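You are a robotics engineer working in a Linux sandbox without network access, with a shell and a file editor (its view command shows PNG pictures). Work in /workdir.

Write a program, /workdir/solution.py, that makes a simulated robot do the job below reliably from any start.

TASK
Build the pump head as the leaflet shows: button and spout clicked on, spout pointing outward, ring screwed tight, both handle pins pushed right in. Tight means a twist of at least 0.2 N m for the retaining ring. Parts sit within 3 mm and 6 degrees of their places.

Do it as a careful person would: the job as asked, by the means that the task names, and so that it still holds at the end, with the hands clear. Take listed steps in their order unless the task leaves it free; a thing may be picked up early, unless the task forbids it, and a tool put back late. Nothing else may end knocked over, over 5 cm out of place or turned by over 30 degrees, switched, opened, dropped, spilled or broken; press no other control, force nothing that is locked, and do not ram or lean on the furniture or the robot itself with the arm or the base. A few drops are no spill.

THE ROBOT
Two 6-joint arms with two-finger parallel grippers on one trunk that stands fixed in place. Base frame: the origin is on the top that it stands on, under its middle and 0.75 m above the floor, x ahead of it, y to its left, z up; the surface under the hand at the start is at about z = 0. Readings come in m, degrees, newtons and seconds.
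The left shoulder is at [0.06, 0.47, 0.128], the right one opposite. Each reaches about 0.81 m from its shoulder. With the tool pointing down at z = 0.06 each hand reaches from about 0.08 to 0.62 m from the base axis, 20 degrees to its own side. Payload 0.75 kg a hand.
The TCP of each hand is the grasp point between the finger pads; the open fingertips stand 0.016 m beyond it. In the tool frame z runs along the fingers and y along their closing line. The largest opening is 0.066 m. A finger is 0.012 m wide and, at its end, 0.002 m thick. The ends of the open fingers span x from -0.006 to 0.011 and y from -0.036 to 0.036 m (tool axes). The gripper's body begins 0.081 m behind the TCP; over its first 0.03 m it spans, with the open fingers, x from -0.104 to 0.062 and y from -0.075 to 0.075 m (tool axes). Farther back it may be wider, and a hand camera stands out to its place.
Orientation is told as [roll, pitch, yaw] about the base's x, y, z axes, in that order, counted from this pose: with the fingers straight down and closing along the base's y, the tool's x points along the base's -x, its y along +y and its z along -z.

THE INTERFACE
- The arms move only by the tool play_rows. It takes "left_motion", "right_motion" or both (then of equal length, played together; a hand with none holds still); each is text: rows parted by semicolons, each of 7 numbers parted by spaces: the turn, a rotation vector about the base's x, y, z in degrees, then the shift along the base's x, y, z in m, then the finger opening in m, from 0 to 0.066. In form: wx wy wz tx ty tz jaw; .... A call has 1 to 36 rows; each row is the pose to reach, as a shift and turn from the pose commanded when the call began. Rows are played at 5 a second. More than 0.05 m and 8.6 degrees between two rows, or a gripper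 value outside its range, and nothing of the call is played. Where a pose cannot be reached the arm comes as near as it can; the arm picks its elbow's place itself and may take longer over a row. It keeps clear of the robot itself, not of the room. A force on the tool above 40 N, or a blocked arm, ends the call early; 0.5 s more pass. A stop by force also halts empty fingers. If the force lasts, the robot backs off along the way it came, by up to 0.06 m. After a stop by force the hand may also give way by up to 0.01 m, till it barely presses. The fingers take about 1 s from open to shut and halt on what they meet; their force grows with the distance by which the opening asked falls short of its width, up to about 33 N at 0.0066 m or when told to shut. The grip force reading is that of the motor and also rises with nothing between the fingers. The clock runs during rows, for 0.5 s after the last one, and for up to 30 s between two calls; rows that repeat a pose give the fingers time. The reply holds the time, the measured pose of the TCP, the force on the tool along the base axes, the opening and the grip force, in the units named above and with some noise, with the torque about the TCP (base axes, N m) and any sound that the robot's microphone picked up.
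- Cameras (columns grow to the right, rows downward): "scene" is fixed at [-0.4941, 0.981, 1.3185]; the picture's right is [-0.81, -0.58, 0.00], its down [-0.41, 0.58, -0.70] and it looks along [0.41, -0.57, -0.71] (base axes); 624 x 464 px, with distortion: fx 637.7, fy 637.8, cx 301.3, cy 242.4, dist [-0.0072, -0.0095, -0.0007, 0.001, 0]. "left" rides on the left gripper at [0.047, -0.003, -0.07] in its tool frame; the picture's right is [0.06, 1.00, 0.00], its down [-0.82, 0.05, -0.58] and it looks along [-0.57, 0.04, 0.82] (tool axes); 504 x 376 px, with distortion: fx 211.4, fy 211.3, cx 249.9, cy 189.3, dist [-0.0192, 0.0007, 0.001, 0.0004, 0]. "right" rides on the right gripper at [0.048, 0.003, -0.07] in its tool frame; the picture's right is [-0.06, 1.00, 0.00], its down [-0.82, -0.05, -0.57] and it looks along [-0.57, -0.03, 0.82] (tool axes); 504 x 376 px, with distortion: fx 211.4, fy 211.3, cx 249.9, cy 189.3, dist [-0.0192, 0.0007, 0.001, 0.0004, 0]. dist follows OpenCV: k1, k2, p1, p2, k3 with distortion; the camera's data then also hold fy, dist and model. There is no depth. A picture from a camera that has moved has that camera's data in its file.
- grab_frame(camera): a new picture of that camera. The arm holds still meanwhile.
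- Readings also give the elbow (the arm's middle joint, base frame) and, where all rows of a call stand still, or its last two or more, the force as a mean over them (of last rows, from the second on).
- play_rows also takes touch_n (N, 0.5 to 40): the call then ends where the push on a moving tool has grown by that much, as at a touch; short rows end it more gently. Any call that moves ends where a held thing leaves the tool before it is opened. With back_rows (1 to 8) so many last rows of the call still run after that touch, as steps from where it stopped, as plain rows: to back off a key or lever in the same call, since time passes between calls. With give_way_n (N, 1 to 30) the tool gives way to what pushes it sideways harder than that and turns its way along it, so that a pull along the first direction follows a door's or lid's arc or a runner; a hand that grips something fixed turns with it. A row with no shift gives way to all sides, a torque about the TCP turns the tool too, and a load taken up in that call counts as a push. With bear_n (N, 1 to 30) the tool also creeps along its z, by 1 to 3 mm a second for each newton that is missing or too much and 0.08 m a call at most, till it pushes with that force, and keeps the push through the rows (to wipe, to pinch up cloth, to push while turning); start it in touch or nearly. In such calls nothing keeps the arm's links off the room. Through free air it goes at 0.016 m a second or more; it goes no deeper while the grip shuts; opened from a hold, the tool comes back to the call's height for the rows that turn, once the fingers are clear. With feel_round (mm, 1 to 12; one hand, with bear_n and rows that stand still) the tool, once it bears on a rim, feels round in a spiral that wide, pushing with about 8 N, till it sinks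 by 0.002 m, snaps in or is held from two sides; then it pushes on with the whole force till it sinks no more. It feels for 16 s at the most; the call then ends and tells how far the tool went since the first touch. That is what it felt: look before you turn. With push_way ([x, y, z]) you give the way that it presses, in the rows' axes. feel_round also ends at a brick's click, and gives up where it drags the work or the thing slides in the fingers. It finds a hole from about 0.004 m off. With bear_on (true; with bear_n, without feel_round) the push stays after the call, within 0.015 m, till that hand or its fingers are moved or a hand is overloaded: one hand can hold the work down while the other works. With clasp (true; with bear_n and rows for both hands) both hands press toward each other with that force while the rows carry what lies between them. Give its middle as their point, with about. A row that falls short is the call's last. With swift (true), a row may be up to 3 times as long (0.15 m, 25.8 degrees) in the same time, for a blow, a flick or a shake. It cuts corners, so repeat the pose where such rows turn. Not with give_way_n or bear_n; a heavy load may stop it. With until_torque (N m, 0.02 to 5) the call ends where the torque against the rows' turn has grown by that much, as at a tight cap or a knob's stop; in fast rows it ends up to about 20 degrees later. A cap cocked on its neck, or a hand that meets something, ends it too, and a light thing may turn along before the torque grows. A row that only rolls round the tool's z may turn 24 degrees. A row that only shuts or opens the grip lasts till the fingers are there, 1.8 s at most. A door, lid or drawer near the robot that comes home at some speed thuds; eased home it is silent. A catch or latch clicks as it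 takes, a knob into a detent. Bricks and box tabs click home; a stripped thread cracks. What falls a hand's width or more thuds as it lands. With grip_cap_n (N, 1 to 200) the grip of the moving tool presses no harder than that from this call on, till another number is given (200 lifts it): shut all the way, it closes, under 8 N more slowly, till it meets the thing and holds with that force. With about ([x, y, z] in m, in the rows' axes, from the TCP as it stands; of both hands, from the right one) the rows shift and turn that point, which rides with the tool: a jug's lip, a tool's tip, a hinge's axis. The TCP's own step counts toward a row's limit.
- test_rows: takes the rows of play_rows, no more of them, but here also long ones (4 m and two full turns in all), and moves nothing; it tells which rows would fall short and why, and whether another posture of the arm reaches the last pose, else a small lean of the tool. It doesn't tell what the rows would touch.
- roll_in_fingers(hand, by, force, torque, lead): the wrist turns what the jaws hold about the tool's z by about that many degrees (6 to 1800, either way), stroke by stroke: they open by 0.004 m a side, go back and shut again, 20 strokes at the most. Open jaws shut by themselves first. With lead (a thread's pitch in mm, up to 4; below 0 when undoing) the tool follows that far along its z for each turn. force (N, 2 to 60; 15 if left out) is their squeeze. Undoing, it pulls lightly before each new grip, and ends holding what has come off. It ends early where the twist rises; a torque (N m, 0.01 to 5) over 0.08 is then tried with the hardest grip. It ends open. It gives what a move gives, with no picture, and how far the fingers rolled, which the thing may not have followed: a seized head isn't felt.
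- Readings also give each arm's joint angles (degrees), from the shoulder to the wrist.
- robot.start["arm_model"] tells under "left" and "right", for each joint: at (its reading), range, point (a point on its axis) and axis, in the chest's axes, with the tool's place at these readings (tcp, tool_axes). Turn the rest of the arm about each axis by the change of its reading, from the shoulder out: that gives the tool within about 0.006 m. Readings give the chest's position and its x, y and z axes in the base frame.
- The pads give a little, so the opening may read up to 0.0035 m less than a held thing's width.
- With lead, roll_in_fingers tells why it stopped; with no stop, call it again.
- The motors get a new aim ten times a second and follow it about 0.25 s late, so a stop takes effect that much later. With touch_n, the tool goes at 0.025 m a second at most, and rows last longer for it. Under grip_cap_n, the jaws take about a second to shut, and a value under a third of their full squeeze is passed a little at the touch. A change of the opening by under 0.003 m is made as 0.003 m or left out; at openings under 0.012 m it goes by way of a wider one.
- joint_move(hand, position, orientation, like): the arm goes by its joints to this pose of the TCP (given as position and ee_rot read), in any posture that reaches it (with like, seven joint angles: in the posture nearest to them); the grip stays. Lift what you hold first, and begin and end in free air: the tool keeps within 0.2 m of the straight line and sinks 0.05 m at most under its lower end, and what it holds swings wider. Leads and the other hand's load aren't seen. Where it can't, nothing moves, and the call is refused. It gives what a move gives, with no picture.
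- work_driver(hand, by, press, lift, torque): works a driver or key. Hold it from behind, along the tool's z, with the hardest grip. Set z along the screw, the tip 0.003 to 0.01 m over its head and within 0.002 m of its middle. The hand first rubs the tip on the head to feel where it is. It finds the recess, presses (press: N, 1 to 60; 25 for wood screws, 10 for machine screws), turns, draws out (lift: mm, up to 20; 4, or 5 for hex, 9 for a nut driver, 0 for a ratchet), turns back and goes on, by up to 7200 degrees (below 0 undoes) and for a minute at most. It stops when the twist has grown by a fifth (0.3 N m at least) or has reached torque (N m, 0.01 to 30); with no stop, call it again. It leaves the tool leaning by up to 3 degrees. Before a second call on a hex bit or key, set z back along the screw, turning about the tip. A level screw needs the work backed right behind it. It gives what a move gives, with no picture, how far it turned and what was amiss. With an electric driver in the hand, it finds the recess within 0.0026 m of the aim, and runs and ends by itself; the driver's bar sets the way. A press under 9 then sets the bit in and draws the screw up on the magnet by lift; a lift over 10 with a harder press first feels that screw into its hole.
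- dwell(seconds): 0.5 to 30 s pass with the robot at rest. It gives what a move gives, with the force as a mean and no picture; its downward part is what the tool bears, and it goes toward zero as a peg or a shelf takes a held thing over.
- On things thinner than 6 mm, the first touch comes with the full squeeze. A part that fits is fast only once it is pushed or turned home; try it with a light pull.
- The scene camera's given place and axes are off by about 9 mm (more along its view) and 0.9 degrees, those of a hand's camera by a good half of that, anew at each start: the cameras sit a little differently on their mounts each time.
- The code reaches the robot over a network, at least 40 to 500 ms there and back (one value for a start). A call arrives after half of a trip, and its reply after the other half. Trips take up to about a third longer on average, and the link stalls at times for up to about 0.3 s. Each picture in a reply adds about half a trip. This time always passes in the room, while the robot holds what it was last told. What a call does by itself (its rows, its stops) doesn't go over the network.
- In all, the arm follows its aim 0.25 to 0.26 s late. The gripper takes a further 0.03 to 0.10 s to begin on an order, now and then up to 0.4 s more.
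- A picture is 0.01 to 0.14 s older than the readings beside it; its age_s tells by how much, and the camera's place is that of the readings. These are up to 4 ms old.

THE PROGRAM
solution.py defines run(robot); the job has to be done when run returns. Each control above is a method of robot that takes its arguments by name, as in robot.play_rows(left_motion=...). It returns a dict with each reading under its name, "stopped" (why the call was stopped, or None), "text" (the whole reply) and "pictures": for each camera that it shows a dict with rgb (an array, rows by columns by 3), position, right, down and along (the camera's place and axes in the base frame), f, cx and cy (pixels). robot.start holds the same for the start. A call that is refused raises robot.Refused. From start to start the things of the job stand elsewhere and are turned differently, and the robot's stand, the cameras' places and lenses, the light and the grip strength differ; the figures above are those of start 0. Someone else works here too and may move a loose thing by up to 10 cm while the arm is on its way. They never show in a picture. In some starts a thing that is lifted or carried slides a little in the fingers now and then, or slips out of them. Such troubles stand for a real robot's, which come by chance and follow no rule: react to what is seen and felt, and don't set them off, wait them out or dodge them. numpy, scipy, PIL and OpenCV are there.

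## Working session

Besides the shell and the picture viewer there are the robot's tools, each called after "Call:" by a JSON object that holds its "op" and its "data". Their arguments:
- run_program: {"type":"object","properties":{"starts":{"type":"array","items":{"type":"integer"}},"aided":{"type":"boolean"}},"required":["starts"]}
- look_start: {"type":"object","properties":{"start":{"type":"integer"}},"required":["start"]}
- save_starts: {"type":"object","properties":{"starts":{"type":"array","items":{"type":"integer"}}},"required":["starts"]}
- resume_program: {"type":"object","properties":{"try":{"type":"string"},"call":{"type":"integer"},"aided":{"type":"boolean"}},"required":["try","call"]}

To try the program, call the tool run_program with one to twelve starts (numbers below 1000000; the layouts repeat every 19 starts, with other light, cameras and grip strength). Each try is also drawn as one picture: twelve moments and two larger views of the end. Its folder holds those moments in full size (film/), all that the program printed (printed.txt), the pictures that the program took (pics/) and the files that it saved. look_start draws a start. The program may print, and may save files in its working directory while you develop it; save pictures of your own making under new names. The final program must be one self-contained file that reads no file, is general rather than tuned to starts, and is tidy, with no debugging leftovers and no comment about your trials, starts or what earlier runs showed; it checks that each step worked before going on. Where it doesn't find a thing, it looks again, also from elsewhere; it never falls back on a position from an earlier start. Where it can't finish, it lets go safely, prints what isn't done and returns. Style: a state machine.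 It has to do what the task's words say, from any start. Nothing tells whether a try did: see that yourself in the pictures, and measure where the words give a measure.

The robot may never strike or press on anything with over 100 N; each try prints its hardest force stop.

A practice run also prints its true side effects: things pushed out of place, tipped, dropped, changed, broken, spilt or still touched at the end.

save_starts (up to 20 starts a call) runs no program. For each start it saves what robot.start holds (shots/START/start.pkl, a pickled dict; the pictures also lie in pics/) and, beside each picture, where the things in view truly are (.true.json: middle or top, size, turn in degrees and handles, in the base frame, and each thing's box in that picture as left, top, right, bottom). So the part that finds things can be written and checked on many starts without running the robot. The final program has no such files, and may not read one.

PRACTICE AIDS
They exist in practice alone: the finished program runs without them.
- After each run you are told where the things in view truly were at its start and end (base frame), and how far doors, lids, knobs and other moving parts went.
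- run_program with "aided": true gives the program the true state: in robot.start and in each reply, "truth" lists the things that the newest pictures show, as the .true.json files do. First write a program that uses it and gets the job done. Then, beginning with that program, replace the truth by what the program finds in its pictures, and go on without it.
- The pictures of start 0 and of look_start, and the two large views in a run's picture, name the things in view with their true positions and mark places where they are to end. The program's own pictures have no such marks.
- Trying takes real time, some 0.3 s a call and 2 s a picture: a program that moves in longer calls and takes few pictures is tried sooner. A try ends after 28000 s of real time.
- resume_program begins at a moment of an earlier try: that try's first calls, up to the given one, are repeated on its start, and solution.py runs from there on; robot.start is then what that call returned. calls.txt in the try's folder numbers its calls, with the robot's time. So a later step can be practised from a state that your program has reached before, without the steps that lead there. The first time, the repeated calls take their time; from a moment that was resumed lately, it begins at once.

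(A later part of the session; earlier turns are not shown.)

```bash
cd /workdir; cat src/40_views.py src/50_fit.py
```

```text
# ------------------------------------------------------------------------------------------- pictures

MAT = 0.65                                                   # the mat is greener than this
CELL = 2 * MM
PLAN = np.stack(np.meshgrid(np.arange(-0.14, 0.72, CELL), np.arange(-0.7, 0.7, CELL), indexing='ij'), -1)


def ramp(x, low, high):
    return np.clip((x - low) / (high - low), 0, 1)


def camera_pose(picture):
    u, _, v = np.linalg.svd(np.array([picture['right'], picture['down'], picture['along']]).T)
    return pose(u @ v, picture['position'])


class View:
    """One picture of a hand camera, freed of its distortion, with its edges and what covers it."""

    def __init__(self, picture):
        self.size = np.array(picture['rgb'].shape[1::-1])
        self.focal = np.array([picture['f'], picture.get('fy', picture['f'])])
        self.middle = np.array([picture['cx'], picture['cy']])
        self.lens = np.vstack([np.c_[np.diag(self.focal), self.middle], EZ])
        maps = cv2.initUndistortRectifyMap(self.lens, np.array(picture.get('dist', np.zeros(5)), float), None,
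                                           self.lens, self.size.tolist(), cv2.CV_32FC1)
        self.rgb = cv2.remap(picture['rgb'], *maps, cv2.INTER_CUBIC, borderMode=cv2.BORDER_REPLICATE)
        self.cover(np.zeros((0, 3, 3)))

    def cover(self, triangles):
        """Notes the camera-frame triangles of the hand, and masks them in the picture."""
        self.covers, self.free = triangles, self.beside(triangles)
        View.edge_field.cache_clear()

    def beside(self, triangles):
        """1 where the picture is clear of some camera-frame triangles and of its own border, else 0."""
        mask = np.ones(self.rgb.shape[:2], np.uint8)
        for corners in self.project(triangles[triangles[..., 2].min(1) > 0.004]).clip(-4000, 4000).round():
            cv2.fillConvexPoly(mask, corners.astype(np.int32), 0)
        return cv2.erode(mask, np.ones((7, 7), np.uint8), borderValue=0, borderType=cv2.BORDER_CONSTANT)

    def project(self, points):
        return points[..., :2] / np.maximum(points[..., 2:], 1e-4) * self.focal + self.middle

    def inside(self, uv):
        return ((uv > 3) & (uv < self.size - 4)).all(-1)

    def steepness(self):
        """For each pixel, the steepness of its ray: 1 straight down, 0 for a level or rising ray."""
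        x, y = (np.float32((np.arange(n) - c) / f) for n, c, f in zip(self.size, self.middle, self.focal))
        a, b, c = np.float32(-self.camera.value[2, :3])
        return np.maximum(a * x + b * y[:, None] + c, 0) / np.sqrt(x ** 2 + y[:, None] ** 2 + 1)

    def tones(self):
        """The smoothed picture on a square-root scale, which evens out light and shade."""
        return np.sqrt(cv2.GaussianBlur(self.rgb.astype(np.float32), (0, 0), 0.7) + 4)

    @functools.lru_cache(5)
    def slopes(self):
        """The colour gradients along the columns and the rows, and their usual size on plain ground."""
        tones = self.tones()
        gx, gy = (cv2.Sobel(tones, -1, dx, 1 - dx, scale=0.125) for dx in (1, 0))
        return gx, gy, float(np.median(np.linalg.norm(gx[::4, ::4], axis=2)))

    @functools.lru_cache(8)
    def edge_field(self, blur):
        """Edge direction (as a doubled angle) times edge strength, spread over blur pixels."""
        gx, gy, noise = self.slopes()
        xx, yy, xy = (np.einsum('ijk,ijk->ij', a, b) for a, b in ((gx, gx), (gy, gy), (gx, gy)))
        field = np.dstack([xx - yy, 2 * xy]) / (xx + yy + (0.12 + 3 * noise) ** 2)[..., None]
        return cv2.GaussianBlur(field, (0, 0), blur) * (1 + 0.5 * blur) * self.free[..., None]

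    @functools.lru_cache(20)
    def paints(self):
        """How well each pixel suits each paint, from 0 to 255. Bare steel is told by its many edges."""
        hue = hues(self.tones())
        mat = (hue[..., 1] > MAT) & (self.free > 0)
        level = np.percentile(hue[..., 0][mat] if mat.any() else hue[..., 0], 30)
        light, green, warm = cv2.split(hue * np.float32([1, 8, 8] / level))
        hot = ramp(warm, 1.6, 2.6)
        plain = ramp(green, 1, 0.5) * (1 - hot)
        busy = cv2.GaussianBlur(np.linalg.norm(self.edge_field(0.5), axis=2), (0, 0), 2)
        suits = dict(black=plain * ramp(light, 1, 0.7), slate=plain * ramp(abs(light - 0.95), 0.55, 0.3),
                     grey=plain * ramp(light, 0.7, 0.95), white=plain * ramp(light, 0.85, 1.15),
                     steel=ramp(busy, 0.1, 0.5) * ramp(green, 1.5, 0.9) * (1 - hot), red=hot * ramp(green, -1.3, -1.9),
                     orange=hot * ramp(abs(green + 0.95), 1.1, 0.6), yellow=hot * ramp(green, -0.3, 0.2),
                     green=1 - plain - hot)
        return (np.dstack([suits[paint] for paint in PAINTS]) * 255).astype(np.uint8)

    def plan(self, image, height):
        """An image of this view, laid on the level plane at a height."""
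        cell = np.array([[0, CELL, PLAN[0, 0, 0]], [CELL, 0, PLAN[0, 0, 1]], [0, 0, height], [0, 0, 1]])
        return cv2.warpPerspective(image, self.lens @ inverse(self.camera.value)[:3] @ cell, PLAN.shape[1::-1],
                                   flags=cv2.INTER_LINEAR | cv2.WARP_INVERSE_MAP)

    def edge_peaks(self, uv, normal, reach):
        """Offsets and strengths of the edges that cross the normals within reach pixels of uv."""
        gx, gy, noise = self.slopes()
        steps = np.arange(-reach - 1, reach + 1.01, 0.5)
        at = uv[:, None] + steps[:, None] * normal[:, None]
        gx, gy, nx, ny = sample(gx, at), sample(gy, at), normal[:, 0, None, None], normal[:, 1, None, None]
        across = cv2.GaussianBlur(np.linalg.norm(gx * nx + gy * ny, axis=2), (3, 1), 0)
        along = np.linalg.norm(gx * ny - gy * nx, axis=2)
        a, b, c = across[:, :-2], across[:, 1:-1], across[:, 2:]
        offset = steps[1:-1] + 0.25 * (a - c) / np.minimum(a - 2 * b + c, -1e-6)
        strength = np.maximum(b - 0.7 * along[:, 1:-1] - 1.5 * noise, 0) * ((b >= a) & (b > c))
        return np.where(strength > 0, offset, 0), strength / (strength + 0.15 + 2 * noise)

    def normals(self, points, directions):
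        """Where camera-frame edge points lie in the picture, and the edges' normals there."""
        uv = self.project(points)
        d = unit(self.project(points + 1e-4 * directions) - uv)
        return uv, np.stack([d[..., 1], -d[..., 0]], -1)

    def shows(self, points, triangles):
        """Which camera-frame points are in the picture and behind neither the hands nor the triangles."""
        seen = (points[:, 2] > 0.015) & self.inside(self.project(points))
        seen[seen] = ~hidden(points[seen], np.vstack([self.covers] + triangles))
        return seen

    def outline(self, shape, M, others=(), spacing=2.5):
        """The visible edge points of a shape at camera-frame pose M: edge, place on it, whether on a contour."""
        corners = apply(M, shape.corners)
        front = np.sum(shape.normals * (inverse(M)[:3, 3] - shape.corners[shape.faces[:, 0]]), 1)[shape.sides] > 0
        contour = front[:, 0] != front[:, 1]
        edge = np.flatnonzero((contour | front[:, 0] & shape.sharp) & (corners[shape.edges, 2].max(1) > 0.02))
        a, b = corners[shape.edges[edge, 0]], corners[shape.edges[edge, 1]]
        length = np.minimum(np.linalg.norm(self.project(a) - self.project(b), axis=1), 500) / spacing
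        ends = np.r_[0, np.cumsum(length)]
        at = np.arange(0.5, ends[-1], max(1, ends[-1] / 1800))
        k = np.searchsorted(ends, at) - 1
        t = (at - ends[k]) / length[k]
        seen = self.shows(a[k] + t[:, None] * (b - a)[k], [corners[shape.faces], *others])
        return edge[k[seen]], t[seen], contour[edge[k[seen]]]

    def support(self, points, directions, shifts, blur):
        """The mean edge evidence under camera-frame edge points for each camera-frame shift."""
        _, normal = self.normals(points, directions)
        field = sample(self.edge_field(blur), self.project(points + shifts[:, None]))
        nx, ny = normal.T
        return (field[..., 0] * (nx * nx - ny * ny) + field[..., 1] * 2 * nx * ny).mean(1)


def hidden(points, triangles, slack=1.2 * MM):
    """Which points lie behind some triangles, as seen from the origin."""
    a, b, c = triangles.transpose(1, 0, 2)
    normal = np.cross(b - a, c - a)
    depth = np.sum(normal * a, 1)
    a, b, c, normal, depth = (x[depth < 0].astype(np.float32) for x in (a, b, c, normal, depth))
    near = (points - slack * unit(points)).astype(np.float32)
    behind = near @ normal.T < depth
    for p, q in ((a, b), (b, c), (c, a)):
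        behind &= near @ np.cross(p, q).T <= 0
    return behind.any(1)


def hues(tones):
    """Lightness, greenness and warmth (red against blue) of square-root tones."""
    return tones @ np.float32([[1 / 3, -0.65, 1], [1 / 3, 1, 0], [1 / 3, -0.35, -1]])


def sample(image, uv):
    return cv2.remap(image, uv.astype(np.float32), None, cv2.INTER_LINEAR)
# ---------------------------------------------------------------------------- fitting models to edges

class Node:
    """A pose that an adjustment may change."""
    size = 6
    step = staticmethod(nudge)

    def __init__(self, value, free=True):
        self.value, self.free, self.spread = value.copy(), free, np.zeros((self.size, self.size))


class Numbers(Node):
    """Plain numbers that an adjustment may change."""
    step = staticmethod(np.add)

    def __init__(self, values):
        self.size = len(values)
        super().__init__(np.array(values, float))


WORLD = Node(np.eye(4), free=False)


class Sight:
    """A shape, placed on a node by an offset, as one view shows it. With no weight it only covers others."""

    def __init__(self, view, shape, node, offset=np.eye(4), weight=1.0, camera=None, choose=None):
        self.view, self.shape, self.node, self.offset, self.weight = view, shape, node, offset, weight
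        self.camera, self.choose = camera or view.camera, choose
        self.count, self.score = 0, 0.0

    def pose(self):
        return inverse(self.camera.value) @ self.node.value @ self.offset

    def trace(self, others, spacing=2.5):
        """Takes the edge points that should be visible now; returns their directions."""
        self.edge, self.t, contour = self.view.outline(self.shape, self.pose(), others, spacing)
        self.points, directions = self.shape.on_edges(self.edge, self.t)
        self.trust = np.where(contour, 1, 0.4)
        if self.choose:
            self.trust = self.trust * self.choose(self.points, contour)
        self.count = self.trust.sum()
        return directions

    def search(self, others, reach):
        M, directions = self.pose(), self.trace(others)
        if self.count:
            self.uv, self.normal = self.view.normals(apply(M, self.points), directions @ M[:3, :3].T)
            self.offsets, self.strengths = self.view.edge_peaks(self.uv, self.normal, reach)

    def equations(self, width):
        """The least-squares term of the edge points, each matched with its likeliest edge."""
        P = apply(self.pose(), self.points)
        misses = self.offsets - np.sum((self.view.project(P) - self.uv) * self.normal, 1)[:, None]
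        liking = self.strengths / (1 + (misses / width) ** 2)
        best = np.arange(len(P)), liking.argmax(1)
        miss = misses[best]
        weight = self.weight * self.trust * liking[best] / (1 + (miss / width) ** 2) / (1 + width ** 2)
        self.score = float(self.trust @ (self.strengths[best] * np.exp(-0.8 * miss ** 2)) / self.count)
        n = self.normal * self.view.focal
        pull = np.c_[n, -np.sum(n * P[:, :2], 1) / P[:, 2]] / P[:, 2:] @ self.camera.value[:3, :3].T
        world = apply(self.camera.value, P)
        nodes = [node for node in (self.node, self.camera) if node.free]
        slopes = [np.c_[pull, np.cross(world - n.value[:3, 3], pull)] * (1 if n is self.node else -1) for n in nodes]
        return nodes, np.hstack(slopes) if nodes else None, miss, weight


class Tie:
    """Something known beforehand: misses(), in standard deviations, should be small."""

    def __init__(self, nodes, misses):
        self.nodes, self.misses = [node for node in nodes if node.free], misses

    def slopes(self):
        now, columns = self.misses(), []
        for node in self.nodes:
            value = node.value
            for step in np.eye(node.size) * 1e-6:
                node.value = node.step(value, step)
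                columns.append((now - self.misses()) / 1e-6)
            node.value = value
        return np.array(columns).reshape(-1, len(now)).T


def tie(node, M, sigma, on=WORLD):
    """The node stands at pose M in the frame of another; sigma is in mm and degrees, in that frame's axes."""
    return Tie([node, on], lambda: gap(inverse(on.value) @ node.value, M) / (UNITS * sigma))


def solve(terms):
    """One least-squares step; each term holds free nodes, slopes, misses and weights."""
    nodes = list(dict.fromkeys(node for term in terms for node in term[0]))
    ends = np.cumsum([0] + [node.size for node in nodes])
    place = {node: np.arange(start, start + node.size) for node, start in zip(nodes, ends)}
    normal, right = np.eye(ends[-1]) * 1e-3, np.zeros(ends[-1])
    for group, slopes, misses, weights in terms:
        if group:
            k = np.concatenate([place[node] for node in group])
            normal[np.ix_(k, k)] += (slopes.T * weights) @ slopes
            right[k] += slopes.T @ (weights * misses)
    spread = np.linalg.inv(normal)
    step = spread @ right
    for node, k in place.items():
        node.value, node.spread = node.step(node.value, step[k]), spread[np.ix_(k, k)]


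def adjust(sights, ties=(), reaches=(5, 3, 2)):
    """Moves all free nodes till the shapes' edges lie on the pictures' edges and the ties are kept."""
    for reach in reaches:
        for sight, others in covering(sights):
            sight.search(others, reach)
        slopes = [t.slopes() for t in ties]
        for width in np.maximum(reach * np.array([0.6, 0.35, 0.2, 0.2]), 0.5):
            solve([s.equations(width) for s in sights if s.weight and s.count]
                  + [(t.nodes, slope, t.misses(), 1) for t, slope in zip(ties, slopes)])


def covering(sights):
    """Each sight that has weight, with the triangles of the other shapes that may cover it in its view."""
    poses = [s.pose() for s in sights]
    centres = np.array([apply(M, s.shape.centre) for s, M in zip(sights, poses)])
    sizes = np.arcsin(np.minimum([s.shape.radius for s in sights] / np.linalg.norm(centres, axis=1), 1))
    near = np.arccos(np.clip(unit(centres) @ unit(centres).T, -1, 1)) < sizes + sizes[:, None]
    for sight, row in zip(sights, near):
        if sight.weight:
            yield sight, [s.shape.triangles(M) for s, M, close in zip(sights, poses, row)
                          if close and s.view is sight.view and s is not sight]


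def mean_score(sights):
    return sum(s.score * s.count for s in sights) / (sum(s.count for s in sights) + 1e-9)
```

```bash
cd /workdir; cat src/55_search.py src/60_kinematics.py src/65_eye.py
```

```text
# ------------------------------------------------------------------------------------ finding the parts

LAYERS = (4 + 8 * np.arange(7)) * MM
UPSIDE_DOWN, ON_SIDE = turn(EX, 180), turn(EY, 90)
RESTS = {                                                    # the ways in which each part can lie
    'tray': [np.eye(4)], 'housing': [np.eye(4)], 'handle': [np.eye(4)],
    'bellows': [np.eye(4), ON_SIDE, turn(EY, 156)], 'ring': [np.eye(4), UPSIDE_DOWN],
    'button': [np.eye(4), UPSIDE_DOWN], 'valve': [np.eye(4), UPSIDE_DOWN, turn(EY, 73), turn(EY, 99)],
    'pin': [ON_SIDE, turn(EY, 80), UPSIDE_DOWN], 'spout': [np.eye(4), turn(EX, 90), turn(EX, -90)],
    'spring': [np.eye(4), ON_SIDE],
}
CRADLES = {                                                  # where the tray is shaped to hold a part
    'pin': [shift(36, y, 16) @ turn(EX, 90) for y in (-46.5, 28.5)], 'valve': [shift(-35, -75, 9)],
    'spout': [shift(-12, 65, 10.5) @ turn(EZ, 180)], 'spring': [shift(-35, -10, 8)],
}
ROBOT = [(0, 0, 0.05), (0.045, 0.47, 0.105), (0.045, -0.47, 0.105)]   # its three feet: x, y, radius
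ROUND = {'valve', 'spring', 'bellows', 'button', 'ring', 'pin'}


class Thing(Node):
    """The tray or a part, where it was last seen."""

    def __init__(self, kind, M):
        super().__init__(M)
        self.kind, self.shape, self.score = kind, SHAPES[kind], 0.0

    def centre(self):
        return apply(self.value, self.shape.centre)

    def dots(self):
        return apply(self.value, self.shape.dots)

    def spun(self, degrees):
        """Its pose if it were turned about the upright through its middle."""
        return pose(p=self.centre()) @ turn(EZ, degrees) @ pose(p=-self.centre()) @ self.value

    def lowest(self):
        return apply(self.value, self.shape.corners)[:, 2].min()

    def resting(self, loose=10):
        """The tie that keeps it near where it is, and level on the mat if it stands there on a flat side."""
        level = pose(exp_turn(np.cross(self.value[:3, 2], EZ) * np.sign(self.value[2, 2]))) @ self.value
        level[:3, 3] = self.value[:3, 3]
        if abs(self.value[2, 2]) < 0.99 or self.kind == 'spout':
            return tie(self, self.value.copy(), [loose, loose, 4, 8, 8, 15])
        on_mat = self.lowest() < 4 * MM or self.shape.radius > 0.04
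        level[2, 3] -= apply(level, self.shape.corners)[:, 2].min() * on_mat
        return tie(self, level, [loose, loose, 0.7 if on_mat else 4, 0.4, 0.4, 15])


def cells(points):
    """The rows and columns of the plan's cells under some points."""
    index = np.round((points[..., :2] - PLAN[0, 0]) / CELL).astype(int)
    return tuple(np.moveaxis(np.clip(index, 0, np.array(PLAN.shape[:2]) - 1), -1, 0))


def disc(radius):
    return cv2.getStructuringElement(cv2.MORPH_ELLIPSE, (2 * int(radius / CELL) + 1,) * 2)


def footprint(thing):
    """1 in the plan's cells under a thing, else 0."""
    outline = cv2.convexHull(np.stack(cells(apply(thing.value, thing.shape.corners))[::-1], 1).astype(np.int32))
    return cv2.fillConvexPoly(np.zeros(PLAN.shape[:2], np.uint8), outline, 1)


def layers(views, paints, known, heights=LAYERS):
    """How well each cell of each layer suits each of the paints, by all views in which no known thing hides it."""
    total = np.zeros((len(heights),) + PLAN.shape[:2] + (len(paints) + 1,), np.float32)
    for view in views:
        C = inverse(view.camera.value)
        hiding = [t.shape.triangles(C @ t.value)[(t.shape.paint == PAINTS.index('white')) | (t.kind != 'tray')]
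                  for t in known]
        weight = view.beside(np.vstack([view.covers] + hiding)) * ramp(view.steepness(), 0.45, 1) ** 2
        image = np.dstack([view.paints()[..., paints] * weight[..., None], 255 * weight])
        for layer, height in zip(total, heights):
            layer += view.plan(image, height)
    return (total[..., :-1] + 3) / (total[..., -1:] + 10)


def open_ground(views, known):
    """1 in the cells that are not under the robot, the leaflet or anything else large and unknown."""
    blocked = (layers(views, [PAINTS.index('green')], [], [0])[0, ..., 0] < 0.5).astype(np.uint8)
    for thing in known:
        blocked &= 1 - footprint(thing)
    blocked = cv2.morphologyEx(blocked, cv2.MORPH_OPEN, np.ones((61, 61), np.uint8))
    for x, y, radius in ROBOT:
        blocked[np.hypot(*(PLAN - [x, y]).T).T < radius] = 1
    return 1 - blocked


def guesses(kind, views, known, allowed):
    """For each way to lie, the poses at which a part's paints best fill its shape and end at its outline."""
    shape = SHAPES[kind]
    paints, paint = np.unique(shape.paint[shape.dot_face], return_inverse=True)
    volume = layers(views, paints, known)
    steps = np.array(volume.strides) // volume.itemsize
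    likely = (volume[..., np.bincount(paint).argmax()] > 0.35).any(0).astype(np.uint8)
    places = cv2.dilate(likely, disc(0.04 if kind in ('handle', 'ring', 'spout') else 0.01)) & allowed
    stride = 4 if kind == 'tray' else 2 if shape.radius > 0.02 else 1
    rows, columns = np.array(np.nonzero(places[::stride, ::stride])) * stride
    raised = sum((footprint(t)[rows, columns] for t in known if t.kind == 'tray'), 0 * rows)
    spots = np.c_[PLAN[rows, columns], raised * 8 * MM]
    flat = np.c_[raised, rows, columns] @ steps[:3]
    for rest in RESTS[kind] if len(rows) else []:
        spins, poses, scores = 1 if kind in ROUND and abs(rest[2, 2]) > 0.99 else 24, [], []
        for yaw in np.arange(spins) * 360 / spins:
            M = turn(EZ, yaw) @ rest
            M[:3, 3] = -apply(M, shape.centre) * [1, 1, 0] - apply(M, shape.corners)[:, 2].min() * EZ
            inner = apply(M, shape.dots)
            halo = inner + 9 * MM * unit(shape.normals[shape.dot_face] @ M[:3, :3].T * [1, 1, 0])
            clear = shape.few[cKDTree(inner[:, :2]).query(halo[shape.few, :2])[0] > 7 * MM]
            filled = []
            for points, k in ((inner, shape.few), (halo, clear)):
                layer = np.abs(points[k, 2:] - LAYERS[:-1]).argmin(1)
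                offsets = np.c_[layer, np.round(points[k, :2] / CELL).astype(int), paint[k]] @ steps
                filled.append(volume.take(flat[:, None] + offsets, mode='clip').mean(1))
            poses.append(M)
            scores.append(filled[0] - 0.8 * filled[1])
        scores, yaws = np.array(scores), np.arange(spins) * 360 / spins
        for _ in range(6 if spins == 1 or shape.radius > 0.04 else 14):
            i, j = np.unravel_index(scores.argmax(), scores.shape)
            yield scores[i, j], pose(p=spots[j]) @ poses[i]
            alike = abs((yaws - yaws[i] + 180) % 360 - 180) < 25
            scores[np.ix_(alike, np.linalg.norm(spots - spots[j], axis=1) < 0.6 * shape.radius)] = -1


def find(kind, views, known, allowed):
    """The likeliest place of a part, tried against the pictures' edges; None if there is none."""
    free = allowed * np.prod([1 - footprint(t) for t in known if t.kind not in ('tray', 'handle')], 0, np.uint8)
    trials = [(0.2 * filling - 0.08 * (kind != 'spout' and abs(M[2, 2] - RESTS[kind][0][2, 2]) > 0.3), M)
              for filling, M in guesses(kind, views, known, free)]
    trials += [(0.15, tray.value @ M) for tray in known if tray.kind == 'tray' for M in CRADLES.get(kind, [])]
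    tried, fitted = [], []
    for liking, M in trials:
        thing = Thing(kind, M)
        sights = sights_of(thing, views, known)
        if sights and all(t.kind != kind or np.linalg.norm(t.centre() - thing.centre()) > 0.012 for t in known):
            shifts = grid((6, 1.5), (6, 1.5), (3 * (kind in ('pin', 'spout')), 3)) * MM
            tried.append((slide(sights, [M], shifts) + liking, liking, sights))
    for _, liking, sights in sorted(tried, key=lambda t: -t[0])[:6]:
        thing = sights[0].node
        tilt = angle(thing.value[:3, 2], EZ)
        adjust(sights, [thing.resting()])
        thing.score = mean_score(sights)
        odd = ramp(abs(thing.lowest() / MM - 5), 6.5, 12) + ramp(abs(angle(thing.value[:3, 2], EZ) - tilt), 12, 22)
        fitted.append((thing.score + liking - 0.3 * odd, thing))
        thing.notes = 0, fitted[-1][0]
    find.last = [t for _, t in sorted(fitted, key=lambda t: -t[0])]
    return max(fitted, key=lambda t: t[0])[1] if fitted else None


def fixed(node):
    return Node(node.value, free=False)


def sights_of(thing, views, others, most=4):
    """The sights of a thing in the nearest views that show it, followed by those of what may cover it there."""
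    def seen(view):
        uv = view.project(apply(inverse(view.camera.value), thing.dots()[thing.shape.few]))
        return sample(view.free, uv[None]).mean() / np.linalg.norm(view.camera.value[:3, 3] - thing.centre())

    views = sorted((view for view in views if seen(view) > 1), key=lambda view: -seen(view))[:most]
    near = [t for t in others if t is not thing and np.linalg.norm(t.centre() - thing.centre()) < 0.1 + t.shape.radius]
    return [Sight(view, t.shape, t, weight=float(t is thing), camera=fixed(view.camera))
            for t in [thing] + near for view in views]


def slide(sights, poses, shifts, blur=1.5):
    """Puts the first sight's node at the pose and shift that the edges support best; returns that support."""
    node, best = sights[0].node, (-1, None)
    for node.value in poses:
        support, count = np.zeros(len(shifts)), 10
        for sight, others in covering(sights):
            M, directions = sight.pose(), sight.trace(others, spacing=4)
            k = sight.trust == 1
            if k.any():
                edges = apply(M, sight.points[k]), directions[k] @ M[:3, :3].T
                support += k.sum() * sight.view.support(*edges, shifts @ sight.camera.value[:3, :3], blur)
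                count += k.sum()
        if support.max() / count > best[0]:
            best = support.max() / count, pose(p=shifts[support.argmax()]) @ node.value
    node.value = best[1]
    return best[0]


def bundle(views, things, reaches=(5, 3, 2)):
    """Fits the things, the cameras and the joints' errors to all views at once."""
    sights = []
    for view, thing in itertools.product(views, things):
        centre = apply(inverse(view.camera.value), thing.centre())
        if np.linalg.norm(centre) < 0.45 and angle(centre, EZ) < 62:
            sights.append(Sight(view, thing.shape, thing))
    eyes = dict.fromkeys(view.eye for view in views)
    ties = [view.eye.hold(view, [0.7, 0.7, 0.7, 0.12, 0.12, 0.12]) for view in views]
    ties += [eye.usual_errors() for eye in eyes] + [thing.resting(30) for thing in things]
    ties += [tie(eye.mount, eye.fingers_mount, [0.3, 0.3, 0.5, 0.25, 0.25, 0.25]) for eye in eyes]
    adjust(sights, ties, reaches)
    return mean_score(sights)
# ----------------------------------------------------------------------------------------- kinematics

SIDES = {'left': 1, 'right': -1}
SHOULDER = np.array([0.06, 0.47, 0.128])
UPPER_ARM, UPPER_BEND, FOREARM, HAND = 0.3059, 11.23 * DEG, 0.3, 0.1997
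LOWEST = np.array([-60, -60, 20, -100, 12, -168]) * DEG
HIGHEST = np.array([75.3, 66, 160, 100, 122, 168]) * DEG     # the first joint is held up by the robot's body
DOWN = pose(np.diag([-1.0, 1.0, -1.0]))


def about_y(a):
    c, s = np.cos(a), np.sin(a)
    return np.array([[c, 0, s], [0, 1, 0], [-s, 0, c]])


def about_z(a):
    c, s = np.cos(a), np.sin(a)
    return np.array([[c, -s, 0], [s, c, 0], [0, 0, 1]])


def forward(side, q):
    """The tool's pose at the joint angles q."""
    swing = about_z(-side * q[0])
    fore = swing @ about_y(q[1] + q[2])
    R = fore @ about_z(-side * q[3]) @ about_y(q[4]) @ about_z(-side * q[5])
    elbow = SHOULDER * [1, side, 1] + UPPER_ARM * swing @ about_y(q[1] + UPPER_BEND)[:, 2]
    return pose(R, elbow + FOREARM * fore[:, 2] + HAND * R[:, 2])


def backward(side, M):
    """The joint angles for the tool pose M with the elbow up and the wrist bent down, or None if out of reach."""
    wrist = M[:3, 3] - HAND * M[:3, 2] - SHOULDER * [1, side, 1]
    cos = (wrist @ wrist - UPPER_ARM ** 2 - FOREARM ** 2) / (2 * UPPER_ARM * FOREARM)
    if abs(cos) > 1:
        return None
    swing, bend = np.arctan2(wrist[1], wrist[0]), np.arccos(cos)
    lift = np.arctan2(np.hypot(*wrist[:2]), wrist[2]) - np.arctan2(FOREARM * np.sin(bend), UPPER_ARM + FOREARM * cos)
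    W = (about_z(swing) @ about_y(lift + bend)).T @ M[:3, :3]
    return np.array([-side * swing, lift - UPPER_BEND, bend + UPPER_BEND, -side * np.arctan2(W[1, 2], W[0, 2]),
                     np.arccos(np.clip(W[2, 2], -1, 1)), -side * np.arctan2(W[2, 1], -W[2, 0])])


def levers(q):
    """How hard gravity loads the shoulder, the elbow, the forearm's roll and the wrist; 1 is about the most."""
    upper, fore = np.sin(q[1] + UPPER_BEND), q[1] + q[2]
    hand = np.sin(fore) * np.cos(q[4]) + np.cos(fore) * np.sin(q[4]) * np.cos(q[3])
    elbow = 0.8 * np.sin(fore) + 0.2 * hand
    roll = -np.sin(fore) * np.sin(q[4]) * np.sin(q[3])
    wrist = np.sin(fore) * np.cos(q[4]) * np.cos(q[3]) + np.cos(fore) * np.sin(q[4])
    return np.array([0, 0.6 * upper + 0.45 * elbow, elbow, roll, wrist, 0])


def polar(side, swing, reach, height, twist=0, lean=0):
    """A tool pose told from the shoulder: swung toward the middle, leaning outward, twisted about itself."""
    outward = pose(p=SHOULDER * [1, side, 0]) @ turn(EZ, -side * swing) @ shift(reach, 0, height)
    return outward @ turn(EY, -lean) @ turn(EZ, side * twist) @ DOWN


def jacobian(side, q, point=np.eye(4)):
    """How a pose that rides with the tool moves with each joint."""
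    M = forward(side, q) @ point
    return np.array([gap(forward(side, q + step) @ point, M) / 1e-6 for step in np.eye(6) * 1e-6]).T
# ---------------------------------------------------------------------------------------- calibration

def read_pose(reading, name):
    R = Rotation.from_euler('xyz', reading[name + '_ee_rot'], degrees=True).as_matrix()
    return pose(R @ DOWN[:3, :3], reading[name + '_position'])


class Eye:
    """A hand camera with what is known of its mount and of how far its arm's joints are off their readings."""

    def __init__(self, name, start):
        self.name, self.side = name, SIDES[name]
        self.given_mount = inverse(read_pose(start, name)) @ camera_pose(start['pictures'][name])
        self.mount, self.fingers_mount = Node(self.given_mount), self.given_mount
        self.errors = Numbers(np.zeros(10))

    def true_joints(self, q):
        return q + self.errors.value[:6] + np.r_[0, self.errors.value[6:], 0] * levers(q)

    def tool(self, q):
        """Where the tool truly is at the joint readings q."""
        return forward(self.side, self.true_joints(q))

    def view(self, picture, opening):
        view = View(picture)
        view.eye, view.opening = self, opening
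        view.q = backward(self.side, camera_pose(picture) @ inverse(self.given_mount))
        view.camera = Node(self.camera(view.q))
        self.cover(view)
        return view

    def camera(self, q):
        return self.tool(q) @ self.mount.value

    def cover(self, view):
        view.cover(np.vstack([s.shape.triangles(s.pose()) for s in self.finger_sights(view)]))

    def finger_sights(self, view):
        def slim_part(points, contour):
            x, y, z = points.T / MM
            return contour & ((z > -32) | (z > -50) & (x < -10) & (abs(y) < 9))
        return [Sight(view, shape, WORLD, shift(y=side * view.opening / 2), camera=self.mount, choose=slim_part)
                for side, shape in FINGERS.items()]

    def find_mount(self, views):
        """Finds how the camera sits on the hand from the fingers' outlines."""
        sights = [sight for view in views for sight in self.finger_sights(view)]
        for view in views:
            view.cover(np.zeros((0, 3, 3)))
        shifts, support = grid((13, 1), (13, 1), (13, 1.5)) * MM, 0
        for sight in sights:
            M, directions = sight.pose(), sight.trace([], spacing=6)
            k = sight.trust > 0
            support += sight.view.support(apply(M, sight.points[k]), directions[k] @ M[:3, :3].T, shifts, 2)
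        self.mount.value = self.mount.value @ pose(p=-shifts[support.argmax()])
        adjust(sights, [tie(self.mount, self.given_mount, [5, 5, 5, 0.35, 0.35, 0.35])])
        self.fingers_mount = self.mount.value
        for view in views:
            self.cover(view)
        return mean_score(sights)

    def hold(self, view, sigma):
        """The tie that keeps a view's camera near where the arm's joints put it."""
        def misses():
            return gap(view.camera.value @ inverse(self.mount.value), self.tool(view.q)) / (UNITS * sigma)
        return Tie([view.camera, self.errors, self.mount], misses)

    def usual_errors(self):
        return Tie([self.errors], lambda: self.errors.value / DEG / [1, 1, 1, 2.5, 1.8, 2.5, 0.4, 0.4, 0.3, 0.3])


def landmarks(views, reach, half=9):
    """Spots that look alike in the plans of two views: the views' numbers, the rays, how alike, whether bare mat."""
    size, found = half + reach, []
    plans = [view.plan(hues(view.tones()) * np.float32([0.4, 1.5, 1]), 0) for view in views]
    seen = [view.plan(view.free * (view.steepness() > 0.5), 0) for view in views]
    whole = [cv2.erode(mask, np.ones((2 * half - 3,) * 2, np.uint8)) for mask in seen]
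    for i, plan in enumerate(plans):
        corner = sum(cv2.cornerMinEigenVal(channel, 11) for channel in cv2.split(plan)) * whole[i]
        peaks = (corner == cv2.dilate(corner, np.ones((13, 13)))) & (corner > 0)
        for r, c in np.argwhere(peaks[size:-size, size:-size]) + size:
            patch = plan[r - half:r + half + 1, c - half:c + half + 1]
            for j in (j for j in range(i + 1, len(views)) if seen[j][r, c]):
                around = plans[j][r - size:r + size + 1, c - size:c + size + 1]
                _, alike, _, (dc, dr) = cv2.minMaxLoc(cv2.matchTemplate(around, patch, cv2.TM_CCOEFF_NORMED))
                r2, c2 = r + dr - reach, c + dc - reach
                if alike > 0.7 and 0 < min(dr, dc) and max(dr, dc) < 2 * reach and whole[j][r2, c2]:
                    ends = (i, PLAN[r, c]), (j, PLAN[r2, c2])
                    rays = [apply(inverse(views[k].camera.value), [*at, 0]) for k, at in ends]
                    found.append(((i, j), rays, alike, patch[..., 1].min() > 1.5 * MAT))
    return [np.array(column) for column in zip(*found)]


def line_up(views):
    """Finds the joints' errors: they have to bring each landmark to one place in all views."""
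    eyes = list(dict.fromkeys(view.eye for view in views))

    def misses():
        cameras = np.array([view.eye.camera(view.q) for view in views])[which] / MM
        slope = np.einsum('nkij,nkj->nki', cameras[..., :3, :3], rays)
        slope = slope[..., :2] / slope[..., 2:]
        places = cameras[..., :2, 3] + slope * (np.where(bare, 0, 11)[:, None, None] - cameras[..., 2, 3:])
        apart, parallax = places[:, 0] - places[:, 1], np.where(bare, 0, 4)[:, None] * (slope[:, 0] - slope[:, 1])
        rise = -np.sum(apart * parallax, 1) / (np.sum(parallax ** 2, 1) + 1)
        return np.c_[apart + rise[:, None] * parallax, rise]

    for reach, widths in ((28, (50, 35, 25, 18, 12, 9, 6)), (9, (8, 5, 3, 3))):
        which, rays, alike, bare = landmarks(views, reach)
        for width in widths:
            weights = np.sqrt(ramp(alike, 0.6, 0.9)) / (1 + np.sum(misses() ** 2, 1) / width ** 2) / min(width, 6)
            ties = [Tie([eye.errors for eye in eyes], lambda: (misses() * weights[:, None]).ravel())]
            solve([(t.nodes, t.slopes(), t.misses(), 1) for t in ties + [eye.usual_errors() for eye in eyes]])
        for view in views:
            view.camera.value = view.eye.camera(view.q)
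    return np.sum(np.linalg.norm(misses(), axis=1) < 3), len(which)
```

```bash
cd /workdir; cat src/70_arm.py src/75_grips.py
```

```text
# ------------------------------------------------------------------------------------------- the arms

OPEN = 66
STIFFNESS = np.array([165, 265, 280, 52, 120, 20])            # N m for each radian that a joint is held back
JOINT_SETS = [3, 4, 5], [0, 3, 4, 5], [0, 2, 3, 4, 5], [0, 1, 3, 4, 5], [0, 1, 2, 3, 4, 5]   # the finest first


class Trouble(Exception):
    """A step did not go as it should."""


class Arm(Eye):
    """A soft arm. Its joints rest below their aim and stick, so each aim has to lead its joint."""

    def __init__(self, robot, name):
        super().__init__(name, robot.start)
        self.robot, self.other = robot, None
        self.load = self.site = self.held = None             # the thing in the hand, where it is gripped, and how
        self.read(robot.start)
        self.asked, self.aim = OPEN, None

    def read(self, reply):
        self.q = backward(self.side, read_pose(reply, self.name))
        self.opening = reply[self.name + '_gripper_width'] / MM
        self.force = np.array(reply.get(self.name + '_mean force') or reply[self.name + '_contact_force'])
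        self.torque = np.array(reply[self.name + '_torque'])

    def pose(self):
        return self.tool(self.q)

    def point(self):
        """The load's pose in the tool's frame."""
        return self.held @ inverse(self.site)

    def joints(self, M):
        """The joint readings at which the tool truly stands at M, or None if it cannot."""
        q = backward(self.side, M)
        if q is not None:
            q = 2 * q - self.true_joints(q)
            if (q > LOWEST).all() and (q < HIGHEST).all():
                return q

    def lead(self, q, way):
        """How far the aim has to lie from q to move each joint one way (-1 or 1), or to leave it at rest (0)."""
        load = levers(q)
        sag = np.array([0, 0.16, 0, 0, 0, 0]) + load * [0, 1.7, 0.47, 0.31, 0.16, 0]
        stick = np.array([0.13, 0.47, 0.38, 0.13, 0.2, 0.14]) + abs(load) * [0, 0.94, 0, 0, 0, 0]
        return (way * stick - sag) * DEG

    def home(self, q):
        """Goes to some joint readings by an absolute order, after which the aim is known exactly."""
        self.aim = q + self.lead(q, 0)
        M = forward(self.side, self.aim)
        angles = Rotation.from_matrix(M[:3, :3] @ DOWN[:3, :3]).as_euler('xyz', degrees=True)
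        reply = self.robot.joint_move(hand=self.name, position=M[:3, 3].tolist(), orientation=angles.tolist())
        self.note(reply, self.aim)

    def rows(self, aims, openings):
        start = forward(self.side, self.aim)
        steps = [gap(forward(self.side, q), start) for q in aims]
        return ';'.join('%.4f %.4f %.4f %.6f %.6f %.6f %.4f' % (*d[3:] / DEG, *d[:3], np.clip(w, 0, OPEN) * MM)
                        for d, w in zip(steps, np.broadcast_to(openings, len(aims))))

    def play(self, aims, opening=None, **options):
        """Sends the aims as rows of one call; returns the reply."""
        self.asked = self.asked if opening is None else opening
        reply = self.robot.play_rows(**{self.name + '_motion': self.rows(aims, self.asked)}, **options)
        self.note(reply, aims[-1])
        self.other.read(reply)
        return reply

    def note(self, reply, aim):
        self.read(reply)
        if reply['stopped']:
            self.aim = self.q.copy()
        elif 'out of reach' in reply['text']:
            self.aim = self.q + self.lead(self.q, 0)
        else:
            self.aim = np.array(aim)

    def ways(self, change):
        return np.clip(change / (0.02 * DEG), -1, 1)

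    def step(self, change, rows=1):
        """Moves the joints by a small change and leaves them at rest."""
        q, way = self.q, self.ways(change)
        aims = [q + change * k / rows + self.lead(q, way) for k in [*range(rows + 1), rows, rows]]
        return self.play(aims + [q + change + self.lead(q, 0)])

    def settle(self, goal, tolerance, point=np.eye(4), tries=8):
        """Steps till a pose that rides with the tool is at the goal, within a tolerance along the goal's axes."""
        scale = np.kron(np.eye(2), goal[:3, :3].T) / (UNITS * tolerance)[:, None]
        extra = np.zeros(6)
        for k in range(tries + 1):
            miss = scale @ gap(goal, self.pose() @ point)
            if abs(miss).max() < 1 or k == tries:
                return abs(miss).max()
            slopes = scale @ jacobian(self.side, self.true_joints(self.q), point)
            for joints in JOINT_SETS:
                change = np.zeros(6)
                change[joints] = np.linalg.lstsq(slopes[:, joints], miss, rcond=None)[0]
                if abs(miss - slopes @ change).max() < 0.75:
                    break
            before = self.q
            self.step(change + extra * self.ways(change), 1 + int(abs(change).max() / (2 * DEG)))
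            stuck = (change != 0) & (abs(self.q - before) < 0.04 * DEG)
            extra = np.where(stuck, np.minimum(extra + 0.07 * DEG, 0.3 * DEG), 0)

    def follow(self, path, opening=None, **options):
        """Plays a path of joint readings and leaves the joints at rest."""
        path = np.array([self.q, *path])
        ways = self.ways(np.diff(path, axis=0))
        aims = [q + self.lead(q, way) for q, way in zip([*path, path[-1], path[-1]], [ways[0], *ways, ways[-1], 0])]
        for k in range(0, len(aims), 12):
            reply = self.play(aims[k:k + 12], opening, **options)
            if reply['stopped']:
                raise Trouble(f"the {self.name} arm was stopped: {reply['stopped']}")

    def swing(self, *corners, opening=None):
        """Goes through some joint readings, from each to the next on the shortest way of the joints."""
        self.follow(joint_path([self.q, *corners]), opening, swift=True)

    def line(self, M, opening=None, speed=15):
        """Goes to the pose M on a straight line, by up to speed mm a row."""
        start = self.pose()
        d = gap(M, start)
        rows = int(1.3 * max(np.linalg.norm(d[:3]) / MM / speed, np.linalg.norm(d[3:]) / DEG / 5)) + 1
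        path = [self.joints(nudge(start, d * f)) for f in eased(rows)]
        if any(q is None for q in path):
            raise Trouble(f'the {self.name} arm cannot reach there')
        self.follow(path, opening)

    def press(self, force, point, rows=4):
        """Pushes with a force (N, base axes) at a pose that rides with the tool, then rests; returns the reply."""
        q, slopes = self.q, jacobian(self.side, self.true_joints(self.q), point)
        twist = slopes[:3].T @ force
        way = self.ways(np.linalg.solve(slopes, np.r_[unit(force) * 2 * MM, 0, 0, 0]))
        aims = [q + self.lead(q, way) + twist / STIFFNESS * min(1, k / rows) for k in range(rows + 3)]
        return self.play(aims)

    def rest(self):
        """Takes all push off the tool."""
        self.play([self.q + self.lead(self.q, 0)] * 2)

    def grip(self, opening):
        """Moves the fingers alone."""
        self.play([self.aim] * 3, opening)

    def look(self):
        view = self.view(self.robot.grab_frame(camera=self.name)['pictures'][self.name], self.opening)
        beside = self.other.shape().triangles(inverse(view.camera.value) @ self.other.pose())
        view.cover(np.vstack([view.covers, beside]))
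        return view

    def shape(self):
        return hand(round(self.opening))


def joint_path(corners):
    """The rows of joint readings on a way through some corners, slower at each of them."""
    path = []
    for a, b in zip(corners, corners[1:]):
        turned = np.abs(b - a) / DEG
        if turned.max() > 0.01:
            rows = int(max(turned @ [0.21, 0.21, 0.17, 0.08, 0.08, 0], turned.sum() / 11)) + 2
            path += [a + (b - a) * f for f in eased(rows)]
    return path or corners[-1:]


def eased(n):
    """n fractions of a way, with a soft start and a soft end."""
    t = np.arange(1, n + 1) / n
    return t - 0.6 * np.sin(2 * np.pi * t) / (2 * np.pi)
# ---------------------------------------------------------------------------------------------- grips

PAD_X, TIP_Z = 2.5, 16                                       # the middle and the end of the pads in the tool's frame
SPINS = np.arange(0, 360, 15)
LEANS = [0, 10, -10, 20, -20]
PITCHES = LEANS + [s * a for a in range(30, 181, 15) for s in (1, -1)]
ACROSS = [s * (90 + a) for a in (0, 12, -12, 25, -25) for s in (1, -1)]


class Grip:
    """A way to take a part: the pads close on a site whose z is a cylinder's axis, and reach past it by a depth."""

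    def __init__(self, site, width, depth, spin, pitch):
        self.site, self.width = site @ turn(EZ, spin), width
        self.held = shift(PAD_X, 0, TIP_Z - depth) @ inverse(turn(EY, pitch) @ DOWN)     # the site in the tool's frame
        self.tool = self.site @ inverse(self.held)                                       # the tool in the part's frame


def grips(site, width, depth, spins=SPINS, pitches=LEANS):
    return [Grip(site, width, depth, spin, pitch) for spin in spins for pitch in pitches]


GRIPS = {
    'housing': grips(shift(z=50), 53.6, 3.5),
    'pump': grips(shift(z=60), 59.8, 6),
    'valve': grips(shift(z=29), 9.8, 4, pitches=PITCHES),
    'spring': grips(shift(z=29), 23, 4, pitches=PITCHES),
    'bellows': grips(shift(z=42.5), 11, 3.3) + grips(shift(z=28), 47.8, 5, pitches=PITCHES[3:]),
    'button': grips(shift(z=11), 40, 5, pitches=PITCHES),
    'ring': grips(shift(z=11), 59.8, 6, pitches=PITCHES),
    'handle': grips(shift(-69.9, 0, 8), 12.6, 4.5, spins=(90, 270)),
    'pin': grips(shift(z=30.5), 12.6, 4, pitches=ACROSS + [180, 135, -135]),
    'spout': grips(shift(z=27), 16.8, 5, spins=(0, 180))
             + sum((grips(shift(x, 0, 26.8) @ ON_SIDE, 8.6, 3, np.arange(0, 360, 5), (90, -90)) for x in (19, 27)), []),
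}


def box_gap(points, box):
    return np.maximum(box[0] - points, points - box[1]).max(1)


def box_corners(box):
    return np.array(list(itertools.product(*box.T)))


def clearance(M, dots, shut, opened, load=None):
    """How many mm the hand at pose M, its fingers between two openings, keeps from the mat and from some dots."""
    boxes = [*HAND_BOXES] + ([] if load is None else [load])
    tips = box_corners(np.array([(-2, -opened / 2 - 2, TIP_Z), (8, opened / 2 + 2, TIP_Z)]))
    least = apply(M, np.vstack([tips, *map(box_corners, boxes)]) * MM)[:, 2].min() / MM
    points = apply(inverse(M), dots) / MM
    x, y, back = points[:, 0], abs(points[:, 1]), TIP_Z - points[:, 2]
    fingers = np.max([-back, back - 97, 0.94 * (-2 - 0.36 * back - x), x - 8 - 0.2 * back,
                      0.92 * (y - opened / 2 - 2 - 0.43 * back), shut / 2 + 0.1 * back - y], 0)
    return min(gaps.min(initial=least) for gaps in [fingers] + [box_gap(points, box) for box in boxes])


def strain(arm, M):
    """How awkward a pose is for an arm, from 0 up; None if it is out of reach."""
    q = arm.joints(M)
    if q is None:
        return None
    room = np.minimum(q - LOWEST, HIGHEST - q) / DEG
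    near_ends = ramp(room, np.array([3, 5, 35, 30, 15, 25]), 0) @ [1, 1, 3, 1, 1, 1]
    return near_ends + (angle(M[:3, 2], -EZ) / 25) ** 2 + 0.5 * levers(q)[1]
```

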